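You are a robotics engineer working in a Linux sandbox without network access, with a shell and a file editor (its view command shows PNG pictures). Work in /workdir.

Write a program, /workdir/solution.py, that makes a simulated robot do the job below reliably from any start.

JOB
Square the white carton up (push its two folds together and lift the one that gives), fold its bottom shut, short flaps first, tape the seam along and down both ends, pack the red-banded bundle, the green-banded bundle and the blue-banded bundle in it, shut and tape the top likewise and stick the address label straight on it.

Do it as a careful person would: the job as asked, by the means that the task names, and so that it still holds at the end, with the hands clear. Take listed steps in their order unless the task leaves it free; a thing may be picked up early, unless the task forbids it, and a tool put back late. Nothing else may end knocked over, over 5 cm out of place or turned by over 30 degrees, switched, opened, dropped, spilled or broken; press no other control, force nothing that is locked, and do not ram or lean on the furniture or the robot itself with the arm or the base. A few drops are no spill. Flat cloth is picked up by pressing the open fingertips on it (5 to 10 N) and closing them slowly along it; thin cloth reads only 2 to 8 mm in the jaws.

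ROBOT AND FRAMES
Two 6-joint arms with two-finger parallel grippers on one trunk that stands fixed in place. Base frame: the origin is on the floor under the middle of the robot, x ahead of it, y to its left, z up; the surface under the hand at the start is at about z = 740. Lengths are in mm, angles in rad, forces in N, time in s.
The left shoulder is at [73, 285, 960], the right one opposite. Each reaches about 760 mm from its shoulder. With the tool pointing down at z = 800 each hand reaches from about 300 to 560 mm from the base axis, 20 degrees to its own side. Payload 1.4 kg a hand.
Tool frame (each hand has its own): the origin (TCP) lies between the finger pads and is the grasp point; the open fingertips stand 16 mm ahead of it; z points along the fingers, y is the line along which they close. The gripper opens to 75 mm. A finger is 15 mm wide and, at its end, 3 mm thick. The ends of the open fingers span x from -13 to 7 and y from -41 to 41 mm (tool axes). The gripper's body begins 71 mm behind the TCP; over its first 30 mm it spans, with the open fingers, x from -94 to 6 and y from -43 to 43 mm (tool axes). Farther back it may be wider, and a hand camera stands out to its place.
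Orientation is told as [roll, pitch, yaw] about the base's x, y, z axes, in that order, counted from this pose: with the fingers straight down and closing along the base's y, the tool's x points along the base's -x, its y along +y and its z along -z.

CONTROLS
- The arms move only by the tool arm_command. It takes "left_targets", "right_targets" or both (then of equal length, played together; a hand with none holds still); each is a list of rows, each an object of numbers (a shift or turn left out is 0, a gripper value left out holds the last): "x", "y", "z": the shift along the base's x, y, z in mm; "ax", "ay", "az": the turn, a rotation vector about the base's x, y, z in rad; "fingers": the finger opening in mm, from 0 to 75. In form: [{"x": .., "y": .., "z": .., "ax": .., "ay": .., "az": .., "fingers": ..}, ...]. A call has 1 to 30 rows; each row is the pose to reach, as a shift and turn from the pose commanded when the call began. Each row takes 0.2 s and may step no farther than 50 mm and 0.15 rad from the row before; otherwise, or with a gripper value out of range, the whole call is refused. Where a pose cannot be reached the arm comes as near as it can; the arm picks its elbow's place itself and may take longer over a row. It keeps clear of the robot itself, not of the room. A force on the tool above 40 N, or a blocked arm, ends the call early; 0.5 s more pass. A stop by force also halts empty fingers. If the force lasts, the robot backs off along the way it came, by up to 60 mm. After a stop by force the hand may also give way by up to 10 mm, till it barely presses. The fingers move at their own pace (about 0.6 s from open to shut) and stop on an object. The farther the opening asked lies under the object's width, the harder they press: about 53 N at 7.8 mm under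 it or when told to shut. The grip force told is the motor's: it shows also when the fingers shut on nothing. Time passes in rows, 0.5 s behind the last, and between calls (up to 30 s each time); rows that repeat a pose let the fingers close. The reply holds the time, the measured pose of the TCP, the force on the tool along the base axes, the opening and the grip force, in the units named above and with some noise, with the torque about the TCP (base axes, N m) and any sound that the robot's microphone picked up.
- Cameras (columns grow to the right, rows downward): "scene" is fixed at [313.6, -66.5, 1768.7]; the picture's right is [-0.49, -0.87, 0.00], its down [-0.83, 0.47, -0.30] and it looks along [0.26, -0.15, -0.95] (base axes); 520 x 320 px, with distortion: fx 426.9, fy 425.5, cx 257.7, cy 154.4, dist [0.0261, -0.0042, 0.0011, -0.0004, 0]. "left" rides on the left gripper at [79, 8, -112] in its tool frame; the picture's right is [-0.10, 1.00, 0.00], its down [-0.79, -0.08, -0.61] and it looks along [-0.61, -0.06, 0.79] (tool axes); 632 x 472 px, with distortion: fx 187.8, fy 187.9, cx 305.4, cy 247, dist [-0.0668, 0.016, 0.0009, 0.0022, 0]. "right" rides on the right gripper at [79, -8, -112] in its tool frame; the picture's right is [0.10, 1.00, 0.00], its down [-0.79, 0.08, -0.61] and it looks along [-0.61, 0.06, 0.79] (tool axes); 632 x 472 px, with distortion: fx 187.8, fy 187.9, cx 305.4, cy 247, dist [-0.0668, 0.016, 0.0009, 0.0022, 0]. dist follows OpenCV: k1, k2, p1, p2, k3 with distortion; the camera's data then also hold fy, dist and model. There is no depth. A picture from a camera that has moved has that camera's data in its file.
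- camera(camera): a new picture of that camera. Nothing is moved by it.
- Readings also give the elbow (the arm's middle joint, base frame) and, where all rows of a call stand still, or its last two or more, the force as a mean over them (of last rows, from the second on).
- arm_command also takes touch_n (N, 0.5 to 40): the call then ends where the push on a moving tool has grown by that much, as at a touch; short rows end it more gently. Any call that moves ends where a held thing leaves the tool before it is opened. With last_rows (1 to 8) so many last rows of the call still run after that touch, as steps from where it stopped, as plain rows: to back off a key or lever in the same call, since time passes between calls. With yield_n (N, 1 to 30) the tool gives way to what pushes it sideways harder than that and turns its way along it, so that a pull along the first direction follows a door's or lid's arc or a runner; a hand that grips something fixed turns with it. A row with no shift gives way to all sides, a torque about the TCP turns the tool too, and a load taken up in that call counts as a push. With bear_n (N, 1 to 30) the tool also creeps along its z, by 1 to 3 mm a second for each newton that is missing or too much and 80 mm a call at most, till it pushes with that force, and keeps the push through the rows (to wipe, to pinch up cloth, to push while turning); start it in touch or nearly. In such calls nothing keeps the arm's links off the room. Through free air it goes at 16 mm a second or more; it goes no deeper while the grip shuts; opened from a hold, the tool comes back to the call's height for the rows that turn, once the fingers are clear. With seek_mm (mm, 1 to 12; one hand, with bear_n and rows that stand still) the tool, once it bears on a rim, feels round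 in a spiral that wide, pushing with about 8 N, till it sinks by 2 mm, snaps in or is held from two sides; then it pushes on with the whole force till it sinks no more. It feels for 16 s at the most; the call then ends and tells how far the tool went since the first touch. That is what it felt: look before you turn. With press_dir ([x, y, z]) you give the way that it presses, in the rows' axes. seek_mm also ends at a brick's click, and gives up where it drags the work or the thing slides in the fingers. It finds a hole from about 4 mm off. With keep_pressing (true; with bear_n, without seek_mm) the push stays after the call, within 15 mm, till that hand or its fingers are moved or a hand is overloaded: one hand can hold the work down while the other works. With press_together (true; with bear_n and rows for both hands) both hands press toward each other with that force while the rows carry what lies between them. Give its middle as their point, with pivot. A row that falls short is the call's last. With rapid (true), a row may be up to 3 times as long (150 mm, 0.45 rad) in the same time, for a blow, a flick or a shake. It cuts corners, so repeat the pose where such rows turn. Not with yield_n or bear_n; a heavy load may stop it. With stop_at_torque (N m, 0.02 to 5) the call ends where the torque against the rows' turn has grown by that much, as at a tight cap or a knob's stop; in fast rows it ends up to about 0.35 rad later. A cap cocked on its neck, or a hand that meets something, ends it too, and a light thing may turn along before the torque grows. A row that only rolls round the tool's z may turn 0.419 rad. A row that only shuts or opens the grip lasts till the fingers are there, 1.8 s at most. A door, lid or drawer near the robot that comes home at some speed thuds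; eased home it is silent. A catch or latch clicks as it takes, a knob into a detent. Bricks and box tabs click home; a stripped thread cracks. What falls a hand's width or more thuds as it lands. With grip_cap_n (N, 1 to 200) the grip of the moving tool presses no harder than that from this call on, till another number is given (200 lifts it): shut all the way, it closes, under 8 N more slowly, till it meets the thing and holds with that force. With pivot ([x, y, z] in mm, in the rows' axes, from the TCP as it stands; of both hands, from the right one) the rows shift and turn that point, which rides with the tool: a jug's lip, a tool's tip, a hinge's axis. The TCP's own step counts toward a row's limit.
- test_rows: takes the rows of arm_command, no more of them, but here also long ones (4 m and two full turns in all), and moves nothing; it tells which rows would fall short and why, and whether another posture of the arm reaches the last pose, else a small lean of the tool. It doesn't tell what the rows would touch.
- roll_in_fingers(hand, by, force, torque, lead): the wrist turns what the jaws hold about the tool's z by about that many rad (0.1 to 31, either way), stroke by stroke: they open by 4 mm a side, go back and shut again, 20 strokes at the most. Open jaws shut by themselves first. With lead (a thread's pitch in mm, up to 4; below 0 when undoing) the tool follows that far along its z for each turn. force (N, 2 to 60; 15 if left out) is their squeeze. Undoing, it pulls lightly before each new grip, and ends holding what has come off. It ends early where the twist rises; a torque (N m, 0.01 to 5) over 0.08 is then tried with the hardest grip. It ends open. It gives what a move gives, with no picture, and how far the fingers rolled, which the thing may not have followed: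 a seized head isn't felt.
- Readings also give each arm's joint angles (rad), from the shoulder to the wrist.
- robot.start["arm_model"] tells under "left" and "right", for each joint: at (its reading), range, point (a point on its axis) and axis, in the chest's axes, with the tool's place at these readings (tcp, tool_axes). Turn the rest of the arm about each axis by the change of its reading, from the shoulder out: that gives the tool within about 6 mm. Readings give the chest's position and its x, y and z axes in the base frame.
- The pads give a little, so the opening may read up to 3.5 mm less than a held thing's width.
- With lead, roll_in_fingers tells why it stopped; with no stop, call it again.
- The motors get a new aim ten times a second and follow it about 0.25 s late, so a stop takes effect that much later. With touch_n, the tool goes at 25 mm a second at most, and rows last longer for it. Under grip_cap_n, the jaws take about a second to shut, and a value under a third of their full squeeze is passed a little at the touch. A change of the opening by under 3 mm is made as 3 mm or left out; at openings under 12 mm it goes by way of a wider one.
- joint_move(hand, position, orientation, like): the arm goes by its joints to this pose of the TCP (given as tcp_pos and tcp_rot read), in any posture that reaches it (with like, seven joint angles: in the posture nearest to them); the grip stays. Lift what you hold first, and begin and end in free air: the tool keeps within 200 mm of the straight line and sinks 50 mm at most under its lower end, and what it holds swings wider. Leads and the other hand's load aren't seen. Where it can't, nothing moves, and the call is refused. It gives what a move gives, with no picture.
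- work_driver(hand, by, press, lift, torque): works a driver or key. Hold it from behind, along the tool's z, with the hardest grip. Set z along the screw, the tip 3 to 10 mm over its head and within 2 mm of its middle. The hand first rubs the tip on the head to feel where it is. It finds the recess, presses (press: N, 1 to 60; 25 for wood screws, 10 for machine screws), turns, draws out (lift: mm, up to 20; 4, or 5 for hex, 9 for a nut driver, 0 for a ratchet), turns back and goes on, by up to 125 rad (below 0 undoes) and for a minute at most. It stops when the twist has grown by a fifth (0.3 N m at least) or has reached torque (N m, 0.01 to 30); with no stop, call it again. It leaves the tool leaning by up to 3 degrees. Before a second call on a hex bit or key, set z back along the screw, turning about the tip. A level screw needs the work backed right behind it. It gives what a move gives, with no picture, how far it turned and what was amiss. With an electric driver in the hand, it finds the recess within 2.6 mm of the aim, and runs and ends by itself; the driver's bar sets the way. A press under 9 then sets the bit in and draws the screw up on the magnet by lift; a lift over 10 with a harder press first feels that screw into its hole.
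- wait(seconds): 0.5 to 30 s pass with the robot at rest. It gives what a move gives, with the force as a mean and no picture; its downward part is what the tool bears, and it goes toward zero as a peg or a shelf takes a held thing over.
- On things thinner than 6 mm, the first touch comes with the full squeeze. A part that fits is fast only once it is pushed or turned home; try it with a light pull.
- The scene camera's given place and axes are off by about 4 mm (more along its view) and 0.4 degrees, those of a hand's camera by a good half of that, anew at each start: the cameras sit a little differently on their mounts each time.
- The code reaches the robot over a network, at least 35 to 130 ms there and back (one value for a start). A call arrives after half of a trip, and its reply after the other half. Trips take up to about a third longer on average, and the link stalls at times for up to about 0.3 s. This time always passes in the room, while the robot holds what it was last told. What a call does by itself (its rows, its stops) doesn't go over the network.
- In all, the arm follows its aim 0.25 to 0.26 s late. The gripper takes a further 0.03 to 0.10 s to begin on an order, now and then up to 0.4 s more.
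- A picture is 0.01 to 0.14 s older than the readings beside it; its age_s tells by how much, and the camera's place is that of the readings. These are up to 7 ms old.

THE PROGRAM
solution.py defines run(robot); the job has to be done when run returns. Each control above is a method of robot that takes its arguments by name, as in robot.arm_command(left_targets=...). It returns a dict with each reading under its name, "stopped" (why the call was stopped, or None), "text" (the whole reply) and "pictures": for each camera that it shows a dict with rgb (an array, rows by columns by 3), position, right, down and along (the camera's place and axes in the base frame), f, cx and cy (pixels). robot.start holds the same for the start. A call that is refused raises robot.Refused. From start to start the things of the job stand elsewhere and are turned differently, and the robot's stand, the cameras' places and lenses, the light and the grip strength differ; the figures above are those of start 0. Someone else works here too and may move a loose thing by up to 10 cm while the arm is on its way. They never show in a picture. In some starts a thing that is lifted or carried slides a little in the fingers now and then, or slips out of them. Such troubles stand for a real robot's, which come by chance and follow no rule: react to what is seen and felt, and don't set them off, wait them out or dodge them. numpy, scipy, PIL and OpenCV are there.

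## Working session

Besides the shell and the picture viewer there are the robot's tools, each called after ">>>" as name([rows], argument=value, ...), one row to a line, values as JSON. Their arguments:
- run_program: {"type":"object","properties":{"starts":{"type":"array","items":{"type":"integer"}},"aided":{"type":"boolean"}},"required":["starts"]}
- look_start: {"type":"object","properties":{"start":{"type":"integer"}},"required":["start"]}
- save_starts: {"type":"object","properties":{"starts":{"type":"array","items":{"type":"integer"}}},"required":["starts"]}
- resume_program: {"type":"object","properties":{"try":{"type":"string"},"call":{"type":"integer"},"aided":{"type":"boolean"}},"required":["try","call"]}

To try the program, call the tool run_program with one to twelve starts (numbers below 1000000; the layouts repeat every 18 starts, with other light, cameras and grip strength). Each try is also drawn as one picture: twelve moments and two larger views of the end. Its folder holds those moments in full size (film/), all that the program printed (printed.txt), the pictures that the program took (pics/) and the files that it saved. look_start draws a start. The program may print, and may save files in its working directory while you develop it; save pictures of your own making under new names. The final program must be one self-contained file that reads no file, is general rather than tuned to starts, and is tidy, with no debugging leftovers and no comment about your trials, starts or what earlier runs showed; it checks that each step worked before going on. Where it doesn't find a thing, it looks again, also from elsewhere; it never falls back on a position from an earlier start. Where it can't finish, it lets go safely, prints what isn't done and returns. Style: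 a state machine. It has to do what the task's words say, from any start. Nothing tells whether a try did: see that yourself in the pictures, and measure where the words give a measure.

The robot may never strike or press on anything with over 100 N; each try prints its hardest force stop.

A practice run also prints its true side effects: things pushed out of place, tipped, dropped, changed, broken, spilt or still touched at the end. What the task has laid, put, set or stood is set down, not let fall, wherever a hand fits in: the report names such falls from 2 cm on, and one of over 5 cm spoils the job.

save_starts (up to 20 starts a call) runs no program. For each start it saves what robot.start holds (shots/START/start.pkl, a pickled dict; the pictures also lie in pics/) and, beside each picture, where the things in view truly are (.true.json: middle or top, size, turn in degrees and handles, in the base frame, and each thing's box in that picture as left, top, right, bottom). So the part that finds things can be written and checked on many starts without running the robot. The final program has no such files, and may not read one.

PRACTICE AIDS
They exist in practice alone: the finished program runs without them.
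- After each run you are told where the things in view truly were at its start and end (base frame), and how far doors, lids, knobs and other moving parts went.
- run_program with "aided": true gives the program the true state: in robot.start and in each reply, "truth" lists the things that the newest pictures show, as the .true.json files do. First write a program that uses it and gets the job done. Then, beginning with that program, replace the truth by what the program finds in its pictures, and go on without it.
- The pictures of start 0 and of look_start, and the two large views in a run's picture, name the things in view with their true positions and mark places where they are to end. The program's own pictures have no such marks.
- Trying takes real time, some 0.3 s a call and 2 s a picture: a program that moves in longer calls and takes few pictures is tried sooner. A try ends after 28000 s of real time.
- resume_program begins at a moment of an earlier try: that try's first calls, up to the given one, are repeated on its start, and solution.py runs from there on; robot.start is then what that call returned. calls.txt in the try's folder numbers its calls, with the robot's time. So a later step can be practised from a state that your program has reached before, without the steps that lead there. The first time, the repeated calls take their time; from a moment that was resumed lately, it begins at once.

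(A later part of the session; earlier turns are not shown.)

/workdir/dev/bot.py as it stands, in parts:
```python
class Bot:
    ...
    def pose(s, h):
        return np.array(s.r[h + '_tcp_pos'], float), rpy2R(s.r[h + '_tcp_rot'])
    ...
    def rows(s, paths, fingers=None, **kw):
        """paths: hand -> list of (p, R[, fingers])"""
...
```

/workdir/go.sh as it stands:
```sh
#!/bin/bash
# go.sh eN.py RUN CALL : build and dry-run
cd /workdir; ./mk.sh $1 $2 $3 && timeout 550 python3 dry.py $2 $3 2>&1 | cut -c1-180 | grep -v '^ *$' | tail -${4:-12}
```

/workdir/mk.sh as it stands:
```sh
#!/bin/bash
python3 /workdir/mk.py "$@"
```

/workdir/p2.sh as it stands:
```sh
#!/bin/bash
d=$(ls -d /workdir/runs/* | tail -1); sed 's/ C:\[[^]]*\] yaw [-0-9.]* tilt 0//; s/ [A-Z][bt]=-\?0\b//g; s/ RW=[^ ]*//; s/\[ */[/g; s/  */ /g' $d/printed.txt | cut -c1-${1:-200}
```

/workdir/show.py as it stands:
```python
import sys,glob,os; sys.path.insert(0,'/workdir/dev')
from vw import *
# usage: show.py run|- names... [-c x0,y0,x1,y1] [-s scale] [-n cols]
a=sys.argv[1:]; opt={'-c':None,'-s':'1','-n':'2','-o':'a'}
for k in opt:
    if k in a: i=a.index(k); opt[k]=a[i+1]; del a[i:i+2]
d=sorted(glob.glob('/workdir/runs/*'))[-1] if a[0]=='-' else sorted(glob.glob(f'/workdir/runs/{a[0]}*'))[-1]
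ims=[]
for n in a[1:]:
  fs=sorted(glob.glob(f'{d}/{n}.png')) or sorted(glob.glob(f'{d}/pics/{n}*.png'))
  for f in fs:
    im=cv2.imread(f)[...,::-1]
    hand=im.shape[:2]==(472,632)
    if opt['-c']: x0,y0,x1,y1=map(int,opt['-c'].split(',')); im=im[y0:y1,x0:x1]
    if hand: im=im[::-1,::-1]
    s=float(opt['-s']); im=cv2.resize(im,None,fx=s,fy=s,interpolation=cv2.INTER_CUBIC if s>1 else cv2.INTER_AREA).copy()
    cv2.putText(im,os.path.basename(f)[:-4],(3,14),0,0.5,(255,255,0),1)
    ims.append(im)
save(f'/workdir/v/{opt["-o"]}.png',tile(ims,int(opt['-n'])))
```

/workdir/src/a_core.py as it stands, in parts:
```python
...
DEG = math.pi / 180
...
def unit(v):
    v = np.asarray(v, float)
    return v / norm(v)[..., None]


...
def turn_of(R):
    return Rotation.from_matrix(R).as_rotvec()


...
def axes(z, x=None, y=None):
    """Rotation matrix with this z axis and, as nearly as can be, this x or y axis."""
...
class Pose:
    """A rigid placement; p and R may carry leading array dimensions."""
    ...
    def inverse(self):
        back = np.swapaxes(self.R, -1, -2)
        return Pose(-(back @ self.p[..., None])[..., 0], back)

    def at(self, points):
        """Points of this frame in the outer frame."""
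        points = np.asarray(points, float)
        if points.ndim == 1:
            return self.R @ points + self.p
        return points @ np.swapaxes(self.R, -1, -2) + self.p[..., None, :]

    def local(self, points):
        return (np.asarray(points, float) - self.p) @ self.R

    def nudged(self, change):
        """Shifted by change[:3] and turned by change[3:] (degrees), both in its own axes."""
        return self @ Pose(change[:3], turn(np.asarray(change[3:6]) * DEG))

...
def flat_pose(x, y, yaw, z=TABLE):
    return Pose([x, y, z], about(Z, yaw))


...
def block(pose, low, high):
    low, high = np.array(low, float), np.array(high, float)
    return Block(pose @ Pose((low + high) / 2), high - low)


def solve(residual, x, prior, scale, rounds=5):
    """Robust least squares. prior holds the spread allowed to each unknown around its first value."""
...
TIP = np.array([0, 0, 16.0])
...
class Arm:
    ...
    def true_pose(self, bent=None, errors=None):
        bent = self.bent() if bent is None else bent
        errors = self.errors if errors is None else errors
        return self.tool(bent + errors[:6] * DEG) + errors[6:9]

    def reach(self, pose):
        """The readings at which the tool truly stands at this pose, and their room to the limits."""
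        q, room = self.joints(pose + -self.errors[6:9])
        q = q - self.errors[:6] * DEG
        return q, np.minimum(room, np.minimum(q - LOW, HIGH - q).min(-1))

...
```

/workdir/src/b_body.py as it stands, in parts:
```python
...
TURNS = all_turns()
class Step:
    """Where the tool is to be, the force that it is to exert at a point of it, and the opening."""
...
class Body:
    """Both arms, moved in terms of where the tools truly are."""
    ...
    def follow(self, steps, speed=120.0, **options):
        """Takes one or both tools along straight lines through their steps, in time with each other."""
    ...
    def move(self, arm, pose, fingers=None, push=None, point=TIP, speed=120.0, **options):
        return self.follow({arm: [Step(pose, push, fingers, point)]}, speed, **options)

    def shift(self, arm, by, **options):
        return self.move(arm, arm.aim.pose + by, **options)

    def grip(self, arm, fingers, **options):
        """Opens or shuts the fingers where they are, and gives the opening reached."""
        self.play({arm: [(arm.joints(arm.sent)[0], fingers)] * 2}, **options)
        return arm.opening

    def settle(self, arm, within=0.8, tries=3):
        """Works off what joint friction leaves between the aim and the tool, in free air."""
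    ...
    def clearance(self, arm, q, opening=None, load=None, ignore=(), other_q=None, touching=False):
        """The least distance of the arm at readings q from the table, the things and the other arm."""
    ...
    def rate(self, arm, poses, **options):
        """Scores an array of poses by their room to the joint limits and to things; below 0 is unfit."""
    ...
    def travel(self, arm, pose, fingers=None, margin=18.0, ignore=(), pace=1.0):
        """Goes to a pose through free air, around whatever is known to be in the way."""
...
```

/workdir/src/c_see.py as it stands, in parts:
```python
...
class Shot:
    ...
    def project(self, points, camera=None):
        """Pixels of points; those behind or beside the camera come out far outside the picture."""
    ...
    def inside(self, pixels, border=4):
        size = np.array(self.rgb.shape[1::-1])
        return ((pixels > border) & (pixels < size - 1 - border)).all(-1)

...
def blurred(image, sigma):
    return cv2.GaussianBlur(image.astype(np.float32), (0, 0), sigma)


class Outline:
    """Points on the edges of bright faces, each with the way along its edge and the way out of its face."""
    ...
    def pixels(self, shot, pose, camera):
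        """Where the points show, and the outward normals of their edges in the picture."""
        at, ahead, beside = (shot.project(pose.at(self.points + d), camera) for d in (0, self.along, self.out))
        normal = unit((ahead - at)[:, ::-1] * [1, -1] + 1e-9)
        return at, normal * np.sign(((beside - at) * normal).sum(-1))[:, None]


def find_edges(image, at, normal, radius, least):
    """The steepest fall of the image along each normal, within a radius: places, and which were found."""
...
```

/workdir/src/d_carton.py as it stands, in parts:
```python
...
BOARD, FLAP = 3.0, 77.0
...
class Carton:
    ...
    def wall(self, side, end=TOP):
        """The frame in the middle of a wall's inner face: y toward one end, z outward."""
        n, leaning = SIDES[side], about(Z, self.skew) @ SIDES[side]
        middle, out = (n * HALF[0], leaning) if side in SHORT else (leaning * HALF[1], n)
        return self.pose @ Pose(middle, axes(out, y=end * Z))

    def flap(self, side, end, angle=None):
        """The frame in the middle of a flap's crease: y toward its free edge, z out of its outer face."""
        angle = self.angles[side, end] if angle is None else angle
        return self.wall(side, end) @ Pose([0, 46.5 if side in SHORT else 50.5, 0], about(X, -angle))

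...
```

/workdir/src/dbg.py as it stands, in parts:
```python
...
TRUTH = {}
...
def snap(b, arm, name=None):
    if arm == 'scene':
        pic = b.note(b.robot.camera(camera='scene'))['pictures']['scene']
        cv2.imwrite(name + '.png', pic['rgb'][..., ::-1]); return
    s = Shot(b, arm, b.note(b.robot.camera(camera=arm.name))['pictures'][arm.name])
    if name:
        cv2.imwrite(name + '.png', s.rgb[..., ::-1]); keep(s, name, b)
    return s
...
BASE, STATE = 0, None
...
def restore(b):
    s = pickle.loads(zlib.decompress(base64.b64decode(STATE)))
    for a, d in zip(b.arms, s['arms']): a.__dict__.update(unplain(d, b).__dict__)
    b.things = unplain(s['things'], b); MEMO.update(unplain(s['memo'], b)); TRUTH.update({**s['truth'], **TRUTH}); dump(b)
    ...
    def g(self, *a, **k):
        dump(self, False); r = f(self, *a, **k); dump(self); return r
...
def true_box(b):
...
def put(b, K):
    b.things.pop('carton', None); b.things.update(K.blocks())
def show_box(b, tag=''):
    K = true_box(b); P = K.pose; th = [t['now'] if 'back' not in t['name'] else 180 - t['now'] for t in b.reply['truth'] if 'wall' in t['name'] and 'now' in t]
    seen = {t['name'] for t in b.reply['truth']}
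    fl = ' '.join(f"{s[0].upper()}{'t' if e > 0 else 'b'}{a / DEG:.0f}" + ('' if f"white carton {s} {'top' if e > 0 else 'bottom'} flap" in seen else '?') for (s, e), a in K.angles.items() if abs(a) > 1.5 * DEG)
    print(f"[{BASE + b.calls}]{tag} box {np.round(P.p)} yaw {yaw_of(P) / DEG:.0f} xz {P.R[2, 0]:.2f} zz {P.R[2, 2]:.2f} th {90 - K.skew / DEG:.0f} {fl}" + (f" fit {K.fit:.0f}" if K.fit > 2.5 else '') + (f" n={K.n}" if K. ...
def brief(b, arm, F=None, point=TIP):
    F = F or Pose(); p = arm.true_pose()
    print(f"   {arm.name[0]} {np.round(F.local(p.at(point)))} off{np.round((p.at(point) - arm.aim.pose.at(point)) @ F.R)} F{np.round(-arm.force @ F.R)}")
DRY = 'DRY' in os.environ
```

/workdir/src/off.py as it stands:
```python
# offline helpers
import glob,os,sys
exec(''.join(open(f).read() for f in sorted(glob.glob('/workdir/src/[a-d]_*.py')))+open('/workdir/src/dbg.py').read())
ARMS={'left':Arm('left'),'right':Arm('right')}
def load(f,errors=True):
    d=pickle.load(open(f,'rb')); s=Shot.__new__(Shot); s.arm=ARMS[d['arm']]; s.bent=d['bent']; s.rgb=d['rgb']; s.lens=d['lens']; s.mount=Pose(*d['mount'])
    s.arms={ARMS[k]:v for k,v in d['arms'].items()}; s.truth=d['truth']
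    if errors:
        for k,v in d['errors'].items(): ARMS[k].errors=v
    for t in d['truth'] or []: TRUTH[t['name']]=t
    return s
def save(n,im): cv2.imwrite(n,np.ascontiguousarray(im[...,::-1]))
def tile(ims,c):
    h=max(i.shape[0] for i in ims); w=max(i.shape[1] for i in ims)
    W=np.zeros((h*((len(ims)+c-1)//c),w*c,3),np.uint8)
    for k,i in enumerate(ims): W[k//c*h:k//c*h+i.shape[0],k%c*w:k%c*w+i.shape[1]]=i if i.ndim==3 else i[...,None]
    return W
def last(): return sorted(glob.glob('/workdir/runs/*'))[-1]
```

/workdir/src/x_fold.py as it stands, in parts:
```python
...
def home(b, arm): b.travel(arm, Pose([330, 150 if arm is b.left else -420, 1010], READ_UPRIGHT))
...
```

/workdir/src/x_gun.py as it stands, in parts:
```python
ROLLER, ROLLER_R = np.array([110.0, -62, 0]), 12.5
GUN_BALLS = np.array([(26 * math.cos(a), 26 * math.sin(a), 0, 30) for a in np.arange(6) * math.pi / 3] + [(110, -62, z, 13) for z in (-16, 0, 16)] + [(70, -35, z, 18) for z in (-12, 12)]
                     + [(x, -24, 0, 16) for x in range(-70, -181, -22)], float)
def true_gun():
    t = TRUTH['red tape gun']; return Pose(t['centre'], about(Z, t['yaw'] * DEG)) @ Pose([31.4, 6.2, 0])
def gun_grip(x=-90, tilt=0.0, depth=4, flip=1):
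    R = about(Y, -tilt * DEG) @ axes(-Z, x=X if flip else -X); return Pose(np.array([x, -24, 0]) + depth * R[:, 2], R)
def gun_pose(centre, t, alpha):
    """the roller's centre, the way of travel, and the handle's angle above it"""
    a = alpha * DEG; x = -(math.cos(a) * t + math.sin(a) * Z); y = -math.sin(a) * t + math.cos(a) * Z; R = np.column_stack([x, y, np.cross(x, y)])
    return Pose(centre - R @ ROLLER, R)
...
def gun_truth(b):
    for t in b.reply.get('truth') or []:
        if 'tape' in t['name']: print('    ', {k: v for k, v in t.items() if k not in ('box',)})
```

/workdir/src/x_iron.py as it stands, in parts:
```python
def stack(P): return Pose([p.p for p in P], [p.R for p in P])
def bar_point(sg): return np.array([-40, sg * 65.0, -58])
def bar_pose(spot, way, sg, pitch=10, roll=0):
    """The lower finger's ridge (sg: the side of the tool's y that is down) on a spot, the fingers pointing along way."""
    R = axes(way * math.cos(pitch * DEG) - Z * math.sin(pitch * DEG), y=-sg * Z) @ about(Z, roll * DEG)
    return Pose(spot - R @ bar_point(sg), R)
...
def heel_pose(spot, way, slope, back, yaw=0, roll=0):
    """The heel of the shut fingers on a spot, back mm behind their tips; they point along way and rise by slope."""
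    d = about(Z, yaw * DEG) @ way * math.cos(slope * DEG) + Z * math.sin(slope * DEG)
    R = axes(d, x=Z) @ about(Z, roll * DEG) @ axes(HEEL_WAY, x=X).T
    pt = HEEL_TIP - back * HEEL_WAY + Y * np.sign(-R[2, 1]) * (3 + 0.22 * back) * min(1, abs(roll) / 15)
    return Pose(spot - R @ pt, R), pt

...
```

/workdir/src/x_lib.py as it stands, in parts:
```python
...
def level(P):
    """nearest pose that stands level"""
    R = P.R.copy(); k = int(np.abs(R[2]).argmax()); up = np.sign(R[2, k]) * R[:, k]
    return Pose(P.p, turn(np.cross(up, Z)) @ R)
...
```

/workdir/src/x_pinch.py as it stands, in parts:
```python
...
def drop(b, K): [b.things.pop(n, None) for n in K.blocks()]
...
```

```bash
cd /workdir; cat >> src/x_iron.py <<'EOF'
def drive(b, arm, steps, F, tags, gain=0.1, first=3):
    extra = 0
    for k, (x, tag) in enumerate(zip(steps, tags)):
        b.follow({arm: [Step(x.pose, x.push - extra * Z, x.fingers, x.point)]}, 60); show_box(b, tag); brief(b, arm, F, x.point)
        if k >= first: extra = np.clip(extra + gain * (arm.true_pose().at(x.point) - x.pose.at(x.point))[2], -3, 3); print('      extra %.1f' % extra)
EOF
cat > src/e51.py <<'EOF'
def run(robot):
    b = Body(robot); restore(b); L, R = b.left, b.right
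    K = show_box(b); K.pose = level(K.pose); t = -K.pose.R[:, 0]; F = Pose(K.pose.p + 50.5 * Z, axes(Z, x=t)); y = F.R[:, 1]
    def hold(h, V, yaw=0, roll=-15):
        P, pt = heel_pose(F.at([5, -18, h]), t, 0, 59, yaw, roll); return Step(P, -V * Z, 0, pt)
    drop(b, K); print([round(float(b.rate(R, stack([hold(h, 0, yaw, roll).pose for h in (0, 90)]), opening=0).min()), 2) for yaw in (0, -10) for roll in (-15, 0, 15)]); put(b, K)
    b.travel(R, hold(90, 0).pose, 0); b.settle(R)
    drive(b, R, [hold(*x) for x in ((45, 1), (30, 5), (15, 8), (2, 11), (0, 12))], F, 'abcde', first=9)
    def bar(side, phi, V, roll, inward=0):
        n = -K.wall(side, -1).R[:, 2]; sg = np.sign(n @ y)
        spot = K.flap(side, -1, phi * DEG).at([0, FLAP, BOARD]) + 92 * t + inward * n
        return Step(bar_pose(spot, -t, 1, 8, sg * roll), V * (0.12 * n - Z), 75, bar_point(1))
    S = [bar('front', *x) for x in ((0, 3, 12), (0, 7, 12), (12, 9, 12), (25, 9.5, 10), (40, 9, 8), (55, 8.5, 5), (70, 8, 2), (82, 8, 0))]
    print('normal', np.round(S[0].pose.R[:, 1] @ F.R, 2))
    b.travel(L, S[0].pose + 25 * Z, 75); b.settle(L)
    drive(b, L, S[:5], F, (0, 0, 12, 25, 40)); snap(b, L, 'l0')
    b.follow({R: [hold(10, 0), Step(hold(60, 0).pose + -30 * t), Step(hold(110, 0).pose + -80 * t)]}, 80); show_box(b, 'R off')
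    drive(b, L, S[5:], F, (55, 70, 82), first=0)
    b.follow({L: [Step(S[5].pose), Step(S[4].pose + 45 * Z)]}, 80); show_box(b, 'L off')
    S = [bar('back', *x, 25) for x in ((0, 3, 12), (0, 7, 12), (12, 9, 12), (25, 9.5, 8), (38, 10, 0))] + [Step(bar_pose(F.at([92, 0, h]), -t, 1, 8), -V * Z, 75, bar_point(1)) for h, V in ((45, 11), (25, 12), (3, 12))]
    b.move(L, S[0].pose + 25 * Z); b.settle(L)
    drive(b, L, S, F, (0, 0, 12, 25, 38, 'a', 'b', 'c'), first=9)
    print(' ' * 2500)
EOF
./go.sh e51.py 064 161 90 | grep -v '^   [lr ]' | grep -v box
```

```text
state of call 161
[1.0, 1.0, -0.03, 0.37, 0.12, 0.05]
normal [ 0.14  0.21 -0.97]
```

```bash
cd /workdir; sed -i 's/sg \* roll/-sg * roll/; s/yaw=0, roll=-15/yaw=0, roll=-8/' src/e51.py; ./go.sh e51.py 064 161 90 | grep -v '^   [lr ]' | grep -v box; cat > p3.sh <<'EOF'
#!/bin/bash
/workdir/p2.sh ${1:-150} | tr '\n' '~' | sed 's/~ \([lr] \|extra\)/ \1/g; s/ xz -\?0.00 zz -\?1.00//g; s/F\[[^]]*\]//g' | tr '~' '\n' | grep -v '^ *$'
EOF
chmod +x p3.sh
```

```text
state of call 161
[1.0, 1.0, -0.03, 0.37, 0.12, 0.05]
normal [ 0.14 -0.21 -0.97]
```

>>> resume_program(try="064_start1", call=161, aided=true)

```text
start 1: the program ran to its end; ended at 361 s after 34 calls; force stops 0; side effects: order carton back bottom is still touched; picture: runs/065_start1/film.png
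truly, at the start (base frame, mm): red-banded bundle middle [689.0, 39.0, 757.0], turned 144.0 degrees; white carton inside top [359.0, -190.0, 818.0], turned -107.0 degrees; green-banded bundle middle [497.0, -15.0, 757.0], turned 33.0 degrees; blue-banded bundle middle [592.0, -75.0, 757.0], turned -135.0 degrees; address label middle [763.0, -82.0, 815.0], turned -155.0 degrees; white carton left bottom flap middle [331.0, -145.0, 748.0], turned to 0.0 degrees (shut 90.0, open 0.0); white carton front bottom flap middle [317.0, -177.0, 742.0], turned to 0.0 degrees (shut 90.0, open 0.0); white carton left wall middle [412.0, -169.0, 748.0], turned to 2.0 degrees (shut 90.0, open 0.0); white carton back bottom flap middle [274.0, -321.0, 751.0], turned to 0.0 degrees (shut 90.0, open 0.0); white carton back wall middle [359.0, -346.0, 751.0], turned to 178.0 degrees (shut 90.0, open 0.0); white carton left top flap middle [494.0, -193.0, 748.0], turned to 0.0 degrees (shut 90.0, open 0.0); white carton front top flap middle [487.0, -228.0, 742.0], turned to 0.0 degrees (shut 90.0, open 0.0); white carton back top flap middle [444.0, -372.0, 751.0], turned to 0.0 degrees (shut 90.0, open 0.0); red tape gun middle [199.0, -571.0, 769.0], turned -15.0 degrees; carton leaflet middle [647.0, -493.0, 873.0], turned -129.0 degrees
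truly, at the end (base frame, mm): white carton middle [370.0, -162.0, 866.0], turned -95.0 degrees; red-banded bundle middle [722.0, 73.0, 757.0], turned 138.0 degrees; white carton inside top [447.0, -169.0, 911.0], turned -95.0 degrees; green-banded bundle middle [615.0, 103.0, 757.0], turned 42.0 degrees; blue-banded bundle middle [664.0, 22.0, 757.0], turned -132.0 degrees; address label middle [763.0, -82.0, 815.0], turned -155.0 degrees; white carton front bottom flap middle [393.0, -164.0, 948.0], turned to 35.8 degrees (shut 90.0, open 0.0); white carton back bottom flap middle [514.0, -178.0, 954.0], turned to 14.2 degrees (shut 90.0, open 0.0); white carton left bottom flap middle [453.0, -97.0, 915.0], turned to 87.1 degrees (shut 90.0, open 0.0); white carton right bottom flap middle [441.0, -244.0, 917.0], turned to 83.7 degrees (shut 90.0, open 0.0); white carton left wall middle [457.0, -59.0, 866.0], turned to 88.7 degrees (shut 90.0, open 0.0); white carton back wall middle [523.0, -179.0, 866.0], turned to 91.3 degrees (shut 90.0, open 0.0); white carton left top flap middle [457.0, -60.0, 781.0], turned to 1.2 degrees (shut 90.0, open 0.0); white carton front top flap middle [372.0, -162.0, 778.0], turned to 3.1 degrees (shut 90.0, open 0.0); white carton back top flap middle [522.0, -179.0, 778.0], turned to 1.5 degrees (shut 90.0, open 0.0); label feeder middle [774.0, -106.0, 777.0], turned -155.0 degrees
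truly, parts that move: white carton left bottom flap turns from 90 (shut) to 0 (open) degrees: 0 at the start, 0 to 102.9 on the way, 87.1 at the end; white carton front bottom flap turns from 90 (shut) to 0 (open) degrees: 0 at the start, -5.6 to 87.2 on the way, 35.8 at the end; white carton left wall turns from 90 (shut) to 0 (open) degrees: 2 at the start, 2 to 88.7 on the way, 88.7 at the end; white carton back bottom flap turns from 90 (shut) to 0 (open) degrees: 0 at the start, -1.8 to 14.3 on the way, 14.2 at the end; white carton back wall turns from 90 (shut) to 0 (open) degrees: 178 at the start, 91.3 to 178 on the way, 91.3 at the end; white carton left top flap turns from 90 (shut) to 0 (open) degrees: 0 at the start, 0 to 1.3 on the way, 1.2 at the end; white carton front top flap turns from 90 (shut) to 0 (open) degrees: 0 at the start, -1.2 to 7.7 on the way, 3.1 at the end; white carton back top flap turns from 90 (shut) to 0 (open) degrees: 0 at the start, -3.1 to 2.9 on the way, 1.5 at the end
```

```bash
cd /workdir; ./p3.sh
```

```text
[161] box [457. -156. 866.] yaw -92 th 87 Lb49 Rb51
[1.0, 1.0, -0.03, 0.37, 0.12, 0.05]
[166]a box [457. -156. 866.] yaw -92 th 87 Lb49 Rb51 r [5. -18. 47.] off[0. 0. 2.] 
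[167]b box [455. -161. 866.] yaw -92 th 86 Lb51 Rb61 Bb-2 r [6. -18. 38.] off[1. 0. 8.] 
[168]c box [453. -173. 866.] yaw -93 th 88 Lb82 Rb88 r [3. -14. 1.] off[-2. 4. -14.] 
[169]d box [452. -173. 866.] yaw -93 th 88 Lb95 Rb96 fit 3 r [4. -13. -8.] off[-1. 5. -10.] 
[170]e box [452. -173. 866.] yaw -93 th 88 Lb102 Rb99 r [4. -13. -12.] off[-1. 5. -12.] 
normal [0.14 -0.21 -0.97]
[173]0 box [452. -173. 866.] yaw -93 th 88 Lb103 Rb99 l [98. 79. 72.] off[2. 1. -5.] 
[174]0 box [452. -173. 866.] yaw -93 th 88 Lb103 Rb99 l [97. 79. 72.] off[2. 1. -5.] 
[175]12 box [452. -173. 866.] yaw -93 th 88 Lb103 Rb99 Fb9 l [98. 67. 72.] off[3. 5. -4.] 
[176]25 box [453. -173. 866.] yaw -93 th 88 Lb103 Rb99 Fb21 l [98. 51. 68.] off[2. 6. -3.]  extra -0.3
[177]40 box [452. -173. 866.] yaw -93 th 88 Lb103 Rb99 Fb40 l [97. 29. 55.] off[1. 2. -5.]  extra -0.9
[179]R off box [453. -173. 866.] yaw -93 th 87 Lb88 Rb83 Fb40
[180]55 box [452. -172. 867.] yaw -93 xz 0.01 zz -1.00 th 87 Lb89 Rb86 Fb60 l [98. 12. 35.] off[2. -1. -11.]  extra -1.1
[181]70 box [452. -172. 867.] yaw -93 xz 0.01 zz -1.00 th 87 Lb89 Rb88 Fb77 l [98. 4. 14.] off[3. 1. -15.]  extra -2.6
[182]82 box [452. -173. 867.] yaw -93 xz 0.01 zz -1.00 th 87 Lb90 Rb89 Fb87 l [97. 2. 1.] off[2. 3. -13.]  extra -3.0
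[183]L off box [452. -172. 866.] yaw -94 th 88 Lb88 Rb83 Fb41
[188]0 box [452. -172. 866.] yaw -94 th 88 Lb88 Rb83 Fb41 l [90. -51. 77.] off[1. 2. 0.] 
[189]0 box [453. -172. 867.] yaw -94 th 87 Lb88 Rb83 Fb41 l [89. -52. 77.] off[0. 1. -0.] 
[190]12 box [450. -169. 868.] yaw -95 xz 0.02 zz -1.00 th 88 Lb88 Rb83 Fb40 Bb3 l [91. -40. 77.] off[3. -3. 1.] 
[191]25 box [446. -169. 867.] yaw -95 xz 0.02 zz -1.00 th 88 Lb88 Rb83 Ft4 Fb37 Bt-3 Bb10 l [91. -28. 74.] off[3. -8. 3.] 
[192]38 box [440. -169. 867.] yaw -95 xz 0.01 zz -1.00 th 89 Lb87 Rb84 Ft8 Fb36 Bt-3 Bb14 l [92. -16. 67.] off[4. -11. 5.] 
[193]a box [441. -169. 867.] yaw -95 xz 0.01 zz -1.00 th 89 Lb87 Rb84 Ft7 Fb36 Bt-3 Bb14 l [92. -16. 65.] off[-0. -16. 20.] 
[194]b box [442. -170. 866.] yaw -95 th 89 Lb87 Rb84 Ft6 Fb36 Bt-2 Bb14 l [90. -18. 65.] off[-2. -18. 40.] 
[195]c box [447. -170. 866.] yaw -95 th 89 Lb87 Rb84 Ft3 Fb36 Bb14 l [89. -22. 62.] off[-3. -22. 59.] 
```

```bash
cd /workdir; cat > src/e52.py <<'EOF'
def run(robot):
    b = Body(robot); restore(b); L, R = b.left, b.right
    K = show_box(b); K.pose = level(K.pose); t = -K.pose.R[:, 0]; F = Pose(K.pose.p + 50.5 * Z, axes(Z, x=t)); y = F.R[:, 1]
    def tips(h, V):
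        P, pt = heel_pose(F.at([-65, 32, h]), t, -14, 0, 0, -8); return Step(P, -V * Z, 0, pt)
    b.travel(R, tips(30, 0).pose, 0); b.settle(R); drive(b, R, [tips(4, 3), tips(4, 11)], F, 'ab', first=9)
    def bar(side, phi, V, roll, inward=0):
        n = -K.wall(side, -1).R[:, 2]; sg = np.sign(n @ y)
        spot = K.flap(side, -1, phi * DEG).at([0, FLAP, BOARD]) + 88 * t + inward * n
        return Step(bar_pose(spot, -t, 1, 8, -sg * roll), V * (0.12 * n - Z), 75, bar_point(1))
    S = [bar('back', *x) for x in ((0, 3, 12), (0, 7, 12), (12, 9, 12), (25, 9.5, 10), (40, 8.5, 8), (55, 7, 5), (70, 6.5, 2), (90, 8, 0), (90, 12, 0))]
    b.follow({L: [Step(L.true_pose()), Step(L.true_pose() + 100 * Z), Step(S[0].pose + 25 * Z)]}, 100); b.settle(L); show_box(b, 'over')
    drive(b, L, S, F, (0, 0, 12, 25, 40, 55, 70, 90, 90), first=9)
    b.follow({R: [tips(4, 0), tips(50, 0)]}, 80); show_box(b, 'R off'); snap(b, R, 'r0')
    G = true_gun(); g = gun_grip(-80, 0); P = G @ g; pt = g.local(ROLLER); print(R.reach(P))
    b.travel(R, P + 70 * Z, 70); b.settle(R); snap(b, R, 'r1'); b.things.pop('red tape gun'); b.move(R, P, speed=50); b.settle(R); snap(b, R, 'r2'); b.grip(R, 0); print('o', R.opening)
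    R.load = np.c_[g.local(GUN_BALLS[:, :3]), GUN_BALLS[:, 3]]; R.weight = (4.0, g.local([0, -8, 0])); b.shift(R, 60 * Z, speed=60); snap(b, R, 'r3')
    K = show_box(b); K.pose = level(K.pose); t = -K.pose.R[:, 0]; c = K.pose.p + 53.5 * Z; F = Pose(c, axes(Z, x=t))
    b.travel(R, gun_pose(c - 150 * t - 45 * Z, t, 85) @ g); b.settle(R); brief(b, R, F, pt); snap(b, R, 'r4'); snap(b, L, 'l4'); snap(b, 'scene', 's4'); gun_truth(b)
    print(' ' * 2500)
EOF
./go.sh e52.py 065 182 90 | grep -v '^   [lr ]' | grep -v box
```

```text
state of call 182
(array([-1.41,  0.38,  2.35,  0.43,  1.55,  1.96]), np.float64(0.0522544129740794))
o 0.0
```

>>> resume_program(try="065_start1", call=182, aided=true)

```text
start 1: the program ran to its end; ended at 395 s after 41 calls; force stops 0; side effects: order gun is still touched; order carton back bottom is still touched; order carton front bottom is still touched; picture: runs/066_start1/film.png
truly, at the start (base frame, mm): red-banded bundle middle [689.0, 39.0, 757.0], turned 144.0 degrees; white carton inside top [359.0, -190.0, 818.0], turned -107.0 degrees; green-banded bundle middle [497.0, -15.0, 757.0], turned 33.0 degrees; blue-banded bundle middle [592.0, -75.0, 757.0], turned -135.0 degrees; address label middle [763.0, -82.0, 815.0], turned -155.0 degrees; white carton left bottom flap middle [331.0, -145.0, 748.0], turned to 0.0 degrees (shut 90.0, open 0.0); white carton front bottom flap middle [317.0, -177.0, 742.0], turned to 0.0 degrees (shut 90.0, open 0.0); white carton left wall middle [412.0, -169.0, 748.0], turned to 2.0 degrees (shut 90.0, open 0.0); white carton back bottom flap middle [274.0, -321.0, 751.0], turned to 0.0 degrees (shut 90.0, open 0.0); white carton back wall middle [359.0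, -346.0, 751.0], turned to 178.0 degrees (shut 90.0, open 0.0); white carton left top flap middle [494.0, -193.0, 748.0], turned to 0.0 degrees (shut 90.0, open 0.0); white carton front top flap middle [487.0, -228.0, 742.0], turned to 0.0 degrees (shut 90.0, open 0.0); white carton back top flap middle [444.0, -372.0, 751.0], turned to 0.0 degrees (shut 90.0, open 0.0); red tape gun middle [199.0, -571.0, 769.0], turned -15.0 degrees; carton leaflet middle [647.0, -493.0, 873.0], turned -129.0 degrees
truly, at the end (base frame, mm): white carton middle [376.0, -165.0, 866.0], turned -93.0 degrees; red-banded bundle middle [722.0, 73.0, 757.0], turned 138.0 degrees; green-banded bundle middle [615.0, 103.0, 757.0], turned 42.0 degrees; blue-banded bundle middle [664.0, 22.0, 757.0], turned -132.0 degrees; address label middle [763.0, -82.0, 815.0], turned -155.0 degrees; white carton front bottom flap middle [414.0, -167.0, 917.0], turned to 89.7 degrees (shut 90.0, open 0.0); red tape gun middle [437.0, -371.0, 1019.0], turned -84.0 degrees; white carton left bottom flap middle [455.0, -98.0, 913.0], turned to 89.7 degrees (shut 90.0, open 0.0); white carton back bottom flap middle [491.0, -178.0, 917.0], turned to 89.8 degrees (shut 90.0, open 0.0); white carton right bottom flap middle [450.0, -246.0, 913.0], turned to 89.7 degrees (shut 90.0, open 0.0); white carton left wall middle [459.0, -60.0, 866.0], turned to 87.4 degrees (shut 90.0, open 0.0); white carton back wall middle [529.0, -180.0, 866.0], turned to 92.6 degrees (shut 90.0, open 0.0); white carton front top flap middle [376.0, -165.0, 778.0], turned to 0.5 degrees (shut 90.0, open 0.0); white carton left top flap middle [459.0, -61.0, 781.0], turned to 1.2 degrees (shut 90.0, open 0.0); carton leaflet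 middle [647.0, -493.0, 873.0], turned -129.0 degrees; label feeder middle [774.0, -106.0, 777.0], turned -155.0 degrees
truly, parts that move: white carton left bottom flap turns from 90 (shut) to 0 (open) degrees: 0 at the start, 0 to 102.9 on the way, 89.7 at the end; white carton front bottom flap turns from 90 (shut) to 0 (open) degrees: 0 at the start, -1.4 to 90.3 on the way, 89.7 at the end; white carton left wall turns from 90 (shut) to 0 (open) degrees: 2 at the start, 2 to 87.5 on the way, 87.4 at the end; white carton back bottom flap turns from 90 (shut) to 0 (open) degrees: 0 at the start, -1.8 to 89.8 on the way, 89.8 at the end; white carton back wall turns from 90 (shut) to 0 (open) degrees: 178 at the start, 92.5 to 178 on the way, 92.6 at the end; white carton left top flap turns from 90 (shut) to 0 (open) degrees: 0 at the start, 0 to 1.3 on the way, 1.2 at the end; white carton front top flap turns from 90 (shut) to 0 (open) degrees: 0 at the start, 0 to 1.6 on the way, 0.5 at the end; white carton back top flap turns from 90 (shut) to 0 (open) degrees: 0 at the start, -0.5 to 1.3 on the way, 0.5 at the end
```

```bash
cd /workdir; ./p3.sh; python3 show.py - r0 r1 r2 r3 r4 l4 -s0.75 -n3
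```

```text
[182] box [452. -173. 867.] yaw -93 xz 0.01 zz -1.00 th 87 Lb90 Rb89 Fb87
[187]a box [452. -172. 866.] yaw -93 th 87 Lb90 Rb89 Fb88 r [-68. 34. 0.] off[-3. 2. -4.] 
[188]b box [452. -172. 866.] yaw -93 th 87 Lb90 Rb90 Fb90 r [-69. 33. -2.] off[-4. 1. -6.] 
[192]over box [452. -172. 866.] yaw -93 th 87 Lb90 Rb90 Fb90
[193]0 box [452. -172. 866.] yaw -93 th 87 Lb90 Rb90 Fb90 l [84. -77. 70.] off[-1. 1. -7.] 
[194]0 box [452. -172. 866.] yaw -93 th 87 Lb90 Rb90 Fb90 l [85. -76. 72.] off[0. 2. -5.] 
[195]12 box [452. -172. 866.] yaw -93 th 87 Lb90 Rb90 Fb90 Bb7 l [83. -63. 71.] off[-1. -1. -5.] 
[196]25 box [451. -172. 866.] yaw -93 th 87 Lb90 Rb90 Ft2 Fb90 Bb16 fit 3 l [83. -50. 69.] off[-1. -5. -2.] 
[197]40 box [451. -172. 866.] yaw -93 th 87 Lb90 Rb90 Ft2 Fb90 Bb35 fit 3 l [84. -27. 60.] off[-1. 1. -1.] 
[198]55 box [452. -172. 866.] yaw -93 th 87 Lb90 Rb90 Fb90 Bb62 fit 3 l [87. -5. 34.] off[2. 8. -13.] 
[199]70 box [452. -172. 866.] yaw -93 th 87 Lb90 Rb90 Fb90 Bb84 fit 3 l [89. 6. 5.] off[4. 9. -24.] 
[200]90 box [453. -173. 866.] yaw -93 th 87 Lb90 Rb90 Fb90 Bb90 l [87. 7. -1.] off[3. 5. -4.] 
[201]90 box [453. -172. 866.] yaw -93 th 87 Lb90 Rb90 Fb90 Bb90 fit 3 l [87. 7. -1.] off[3. 5. -4.] 
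[202]R off box [453. -172. 866.] yaw -93 th 87 Lb90 Rb90 Fb90 Bb90 fit 3
(array([-1.41, 0.38, 2.35, 0.43, 1.55, 1.96]), np.float64(0.0522544129740794))
o 21.7
[216] box [453. -172. 866.] yaw -93 th 87 Lb90 Rb90 Fb90 Bb90 fit 3 r [-150. 1. -46.] off[-0. 1. -1.] 
 {'name': 'red tape gun', 'centre': [437.0, -371.0, 1019.0], 'size': [307.0, 125.0, 58.0], 'yaw': -84.0, 'tilt': 91, 'foot_top_z': [861.0, 1178.0], 'h
```

View /workdir/v/a.png

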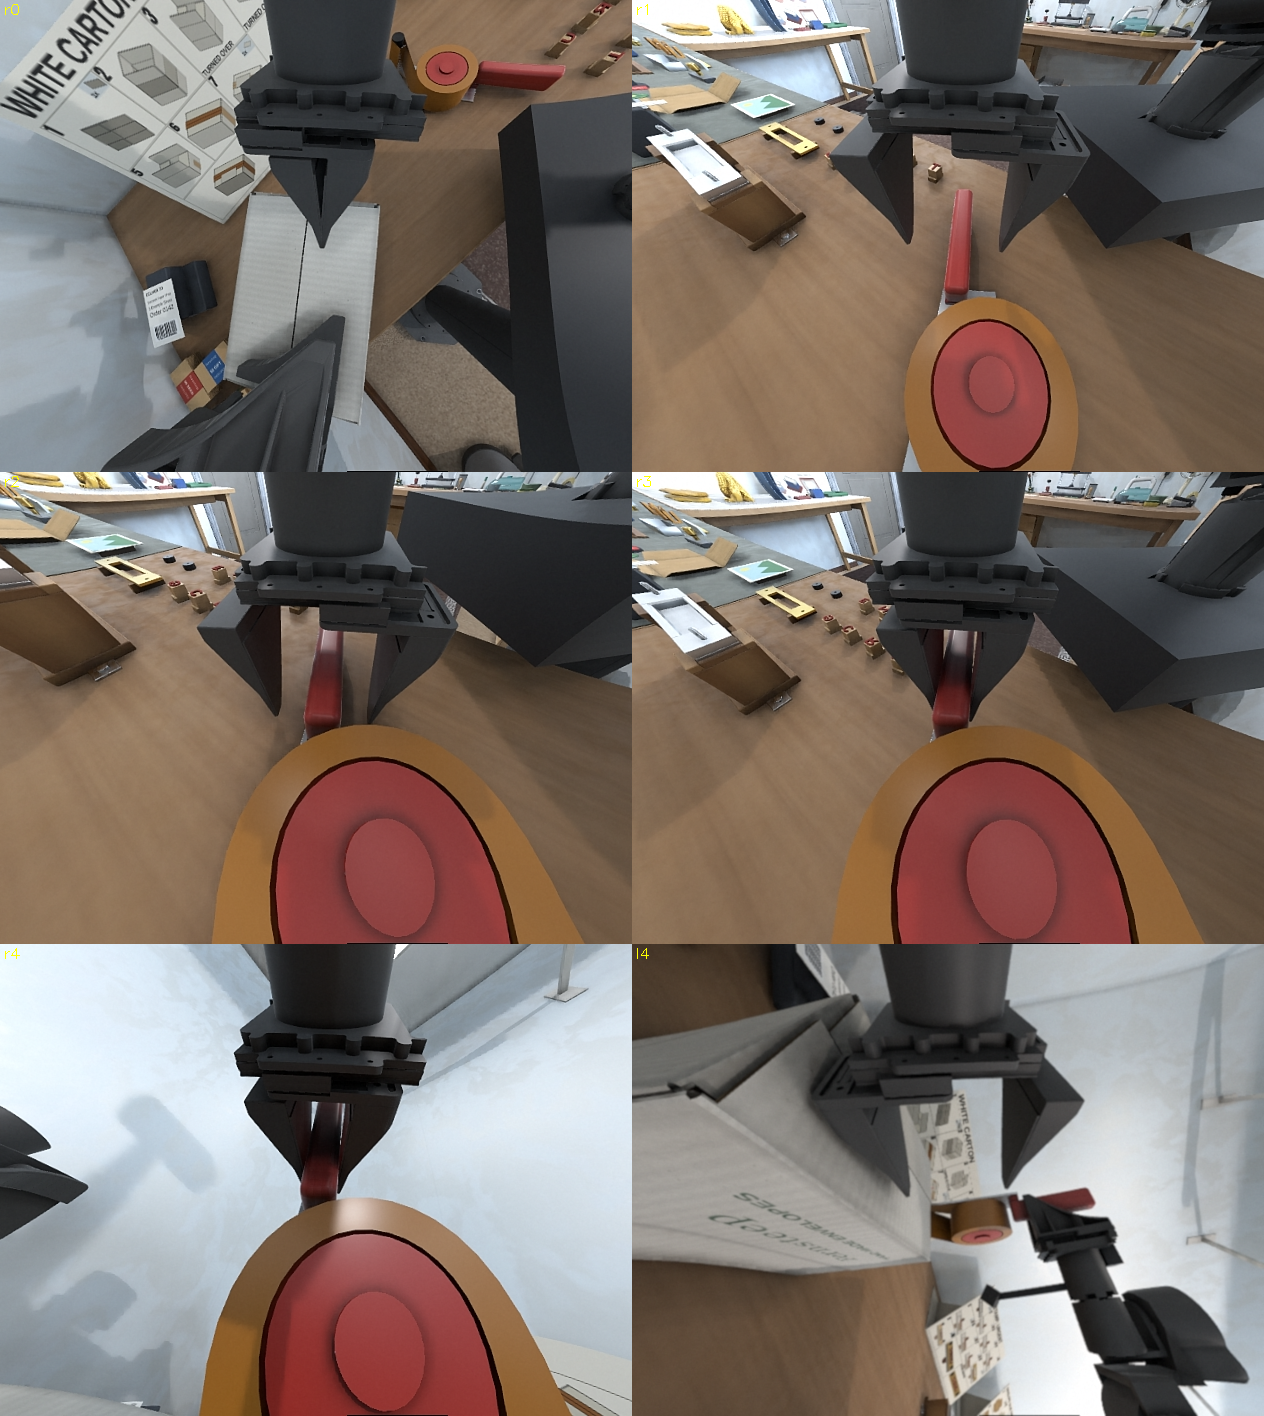

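```bash
cd /workdir; cat >> src/x_gun.py <<'EOF'
def ring(radius, z, count=40):
    spots = [np.array([math.cos(a), math.sin(a), 0]) for a in np.arange(count + 1) * 2 * math.pi / count]
    return [(radius * a + z * Z, radius * b + z * Z, unit(a + b)) for a, b in zip(spots, spots[1:])]
def redness(shot):
    rgb = shot.rgb.astype(np.float32); return rgb[..., 0] - 1.4 * rgb[..., 1]
def refine(shot, image, outline, pose, prior, radii=(10, 6, 3, 2), least=12, seen=None):
    camera, change = shot.camera(), np.zeros(6); image = blurred(image, 0.8)
    for radius in radii:
        at, normal = outline.pixels(shot, pose.nudged(change), camera)
        found, good = find_edges(image, at, normal, radius, least); good &= shot.inside(at) & (True if seen is None else seen)
        if good.sum() < 10: return pose, 0, 9
        def misfit(x): return ((shot.project(pose.nudged(x).at(outline.points[good]), camera) - found[good]) * normal[good]).sum(-1)
        change = solve(misfit, change, prior, max(0.5, radius / 5), 4)[0]
    return pose.nudged(change), good.mean(), np.median(np.abs(misfit(change)))
HUB = Outline(ring(36.4, 26), 10, 1)
EOF
cat > an/g2.py <<'EOF'
exec(open('/workdir/src/off.py').read()); exec(''.join(open(f).read() for f in sorted(glob.glob('/workdir/src/x_*.py'))))
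ims=[]; g=gun_grip(-80,0)
for n in ('r1','r2','r3','r4'):
    s=load(f'/workdir/runs/066_start1/{n}.pkl'); T=s.arm.true_pose(s.bent)
    G=true_gun() if n=='r1' else T@g.inverse()
    G2,part,res=refine(s,redness(s),HUB,G,[10,10,5,3,3,.01],(40,20,10,5,3,2))
    D=G.inverse()@G2; print(n,np.round(D.p,1),np.round(turn_of(D.R)/DEG,1),part,res,'tool in gun',np.round(G2.local(T.p),1))
    t=TRUTH['red tape gun']; print('   truth centre, handle in fit',np.round(G2.local(t['centre'])),np.round(G2.local(t['handles'][0])))
    im=s.rgb.copy()
    for p in s.project(G2.at(np.vstack([HUB.points]+[[(x,y,z)] for x in range(-190,-50,12) for y in (-35,-13) for z in (14,)]))): cv2.circle(im,tuple(int(v) for v in p),1,(0,255,0),-1)
    ims.append(im)
save('/workdir/v/a.png',tile(ims[:2],2))
EOF
python3 an/g2.py
```

```text
r1 [7.6 8.6 6.9] [-0.5 -0.   0. ] 0.9 0.09088261274754889 tool in gun [-87.5 -32.1  58.2]
   truth centre, handle in fit [-39. -15.  -7.] [-133.  -33.   -7.]
r2 [6.4 6.1 4.4] [-3.   3.8 -0. ] 0.575 0.16228998881055162 tool in gun [-85.6 -29.5 -15.7]
   truth centre, handle in fit [-37. -12.  -7.] [-130.  -31.  -14.]
r3 [6.6 3.4 4.4] [-2.7  5.7  0. ] 0.5625 0.21984916692301182 tool in gun [-85.2 -26.8 -18.2]
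   truth centre, handle in fit [-37. -13.  -8.] [-130.  -30.  -18.]
r4 [3.3 4.3 3.1] [ 5.  11.2 -0. ] 0.525 0.18464347028832576 tool in gun [-80.6 -29.5 -20.6]
   truth centre, handle in fit [-34.  -5.  -6.] [-126.  -23.  -22.]
```

View /workdir/v/a.png

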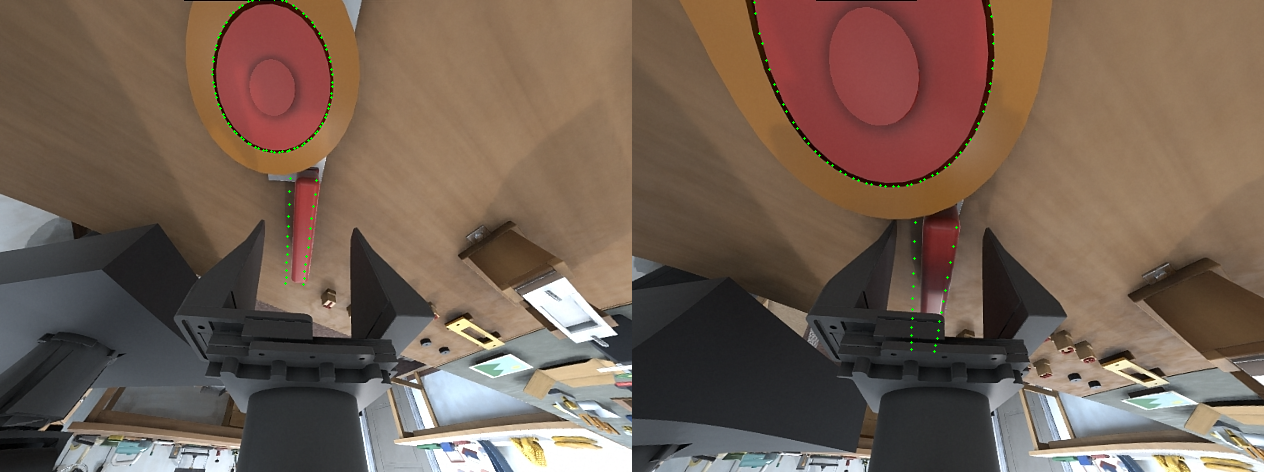

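```bash
cd /workdir; sed -i 's/HUB = Outline(ring(36.4, 26), 10, 1)/HUB = Outline(ring(38, 26), 10, 1)/; s/ROLLER, ROLLER_R = np.array(\[110.0, -62, 0\])/ROLLER, ROLLER_R = np.array([108.0, -59, 0])/' src/x_gun.py; sed -i 's/\[10,10,5,3,3,.01\]/[10,10,5,1,1,.01]/' an/g2.py; python3 an/g2.py
cat >> src/x_gun.py <<'EOF'
def tape(b, K, g, pics=False):
    L, R = b.left, b.right; pt = g.local(ROLLER); t = K.pose.R[:, 0] * np.sign(K.pose.R[1, 0]); F = Pose(K.pose.p + 53.5 * Z, axes(Z, x=t)); y = F.R[:, 1]; d = np.zeros(3)
    def G(s, h, a): return gun_pose(F.at(d + [s, 0, h]), t, a) @ g
    def go(*rows):
        b.follow({R: [Step(G(s, h, a), ft * t - fz * Z, point=pt) for s, h, a, ft, fz in rows]}, 45); K2 = true_box(b); print(BASE + b.calls, rows[-1], np.round(F.local(K2.pose.p)), end=''); brief(b, R, F, pt)
        return F.local(R.true_pose().at(pt))
    go((-140, -48, 85, 0, 0)); b.settle(R); go((-125.5, -48, 85, 3, 0)); p = go((-125.5, -48, 85, 6.5, 0), (-125.5, -48, 85, 6.5, 0)); d[0] = 0 if DRY else np.clip(p[0] + 125.5, -8, 8)
    go((-125.5, -16, 85, 6, -1)); go((-127, -16, 85, 0, 0), (-131, 19, 85, 0, -1), (-104, 19, 82, 0, 0)); p = go((-104, 12.5, 82, 0, 3), (-104, 12.5, 82, 0, 6)); d[2] = 0 if DRY else np.clip(p[2] - 12.5, -8, 8)
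    go((-65, 12.5, 82, 1, 6)); go((-25, 12.5, 82, 1, 6))
    b.move(L, L.aim.pose, speed=60); b.shift(L, 70 * Z + 40 * t); home(b, L); show_box(b)
    go((20, 12.5, 60, 1, 6)); go((65, 12.5, 38, 1, 6)); go((104, 12.5, 18, 1, 6))
    qs = [R.reach(G(*x))[0] for x in ((104, 12.5, 18), (132, 0, 18), (126, -50, 18), (126, -50, 34), (150, -50, 34))]; opts = []; down = TURNS[TURNS[:, 2, 2] < -0.5]
    for s in (-30, 0, 30):
        for k in (-55, 0, 55):
            P = Pose(F.at([s, k, 0]) - down @ TIP, down); r = b.rate(L, P, opening=0, touching=True, ignore=('arm',)); ok = np.flatnonzero(r > 0.3)
            if not len(ok): continue
            q = L.reach(P[ok])[0]; r = np.minimum(r[ok], np.min([b.clearance(L, q, opening=0, ignore=('carton',), other_q=o) for o in qs], 0) / 25) - (k == 0); opts.append((r.max(), s, k, P[ok][int(r.argmax())]))
    r, s, k, P = max(opts, key=lambda o: o[0]); print('press', round(r, 2), s, k, P.R[:, 2] @ F.R)
    b.travel(L, P + 25 * Z, 0); b.settle(L); b.move(L, P, push=-13 * Z, speed=60); brief(b, L, F)
    go((106, 15, 18, 0, 0), (132, 17, 18, 0, 0), (132, -24, 18, 0, 0)); go((125.5, -24, 18, -2.5, 0)); go((125.5, -24, 18, -6, 0)); go((125.5, -50, 18, -6, 1)); snap(b, L, 'l0')
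    go((125.5, -50, 27, -5, 0), (125.5, -50, 35, -5, 0)); go((125.5, -50, 35, 0, 0), (150, -50, 35, 0, 0)); snap(b, L, 'l1')
    b.move(L, P, speed=60); b.shift(L, 60 * Z); home(b, L); show_box(b)
EOF
cat > src/e53.py <<'EOF'
def run(robot):
    b = Body(robot); restore(b); L, R = b.left, b.right
    K = show_box(b); K.pose = level(K.pose); g = Pose([-6, -3, 0]) @ gun_grip(-80, 0)
    tape(b, K, g)
    G = flat_pose(199, -571, -15 * DEG, 769) @ Pose([31.4, 6.2, 0]); P = G @ gun_grip(-80, 0); b.travel(R, P + 50 * Z, pace=0.8); b.move(R, P + 1 * Z, speed=40); R.weight = (0, TIP); b.move(R, P); b.grip(R, 70); R.load = np.zeros((0, 4)); b.shift(R, 80 * Z); gun_truth(b)
    b.things['red tape gun'] = block(G, (-195, -70, -29), (125, 57, 29)); home(b, R); snap(b, R, 'r2'); snap(b, L, 'l2'); show_box(b)
    print(' ' * 2500)
EOF
./go.sh e53.py 066 216 90 | grep -v '^   [lr ]' | grep -v box | grep -v off
```

```text
r1 [7.9 9.5 0.5] [-0.4 -0.   0. ] 0.9 0.08818416397825102 tool in gun [-87.8 -33.   64.6]
   truth centre, handle in fit [-39. -16.  -1.] [-133.  -34.   -1.]
r2 [6.7 7.  0.9] [-2.9  3.8 -0. ] 0.575 0.15461569951552367 tool in gun [-86.1 -30.6 -12.1]
   truth centre, handle in fit [-37. -14.  -4.] [-131.  -32.  -11.]
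r3 [7.3 4.1 0.8] [-2.9  4.  -0. ] 0.5125 0.1403840994314824 tool in gun [-86.7 -27.7 -12.2]
   truth centre, handle in fit [-38. -14.  -3.] [-132.  -31.  -10.]
r4 [-5.9 -0.5  9. ] [ 0. -1.  0.] 0.15 0.6887195865391488 tool in gun [-74.3 -23.5 -11.8]
   truth centre, handle in fit [-25.   0.  -5.] [-119.  -17.   -3.]
state of call 216
Traceback (most recent call last):
  File "/workdir/dry.py", line 45, in <module>
  File "/workdir/solution.py", line 1130, in run
  File "/workdir/solution.py", line 977, in tape
  File "/workdir/solution.py", line 975, in go
  File "/workdir/solution.py", line 373, in follow
  File "/workdir/solution.py", line 839, in g
  File "/workdir/solution.py", line 343, in play
  File "/workdir/dry.py", line 21, in arm_command
AssertionError: ('step', np.float64(69.96305077818442), 2.148511230307604)
```

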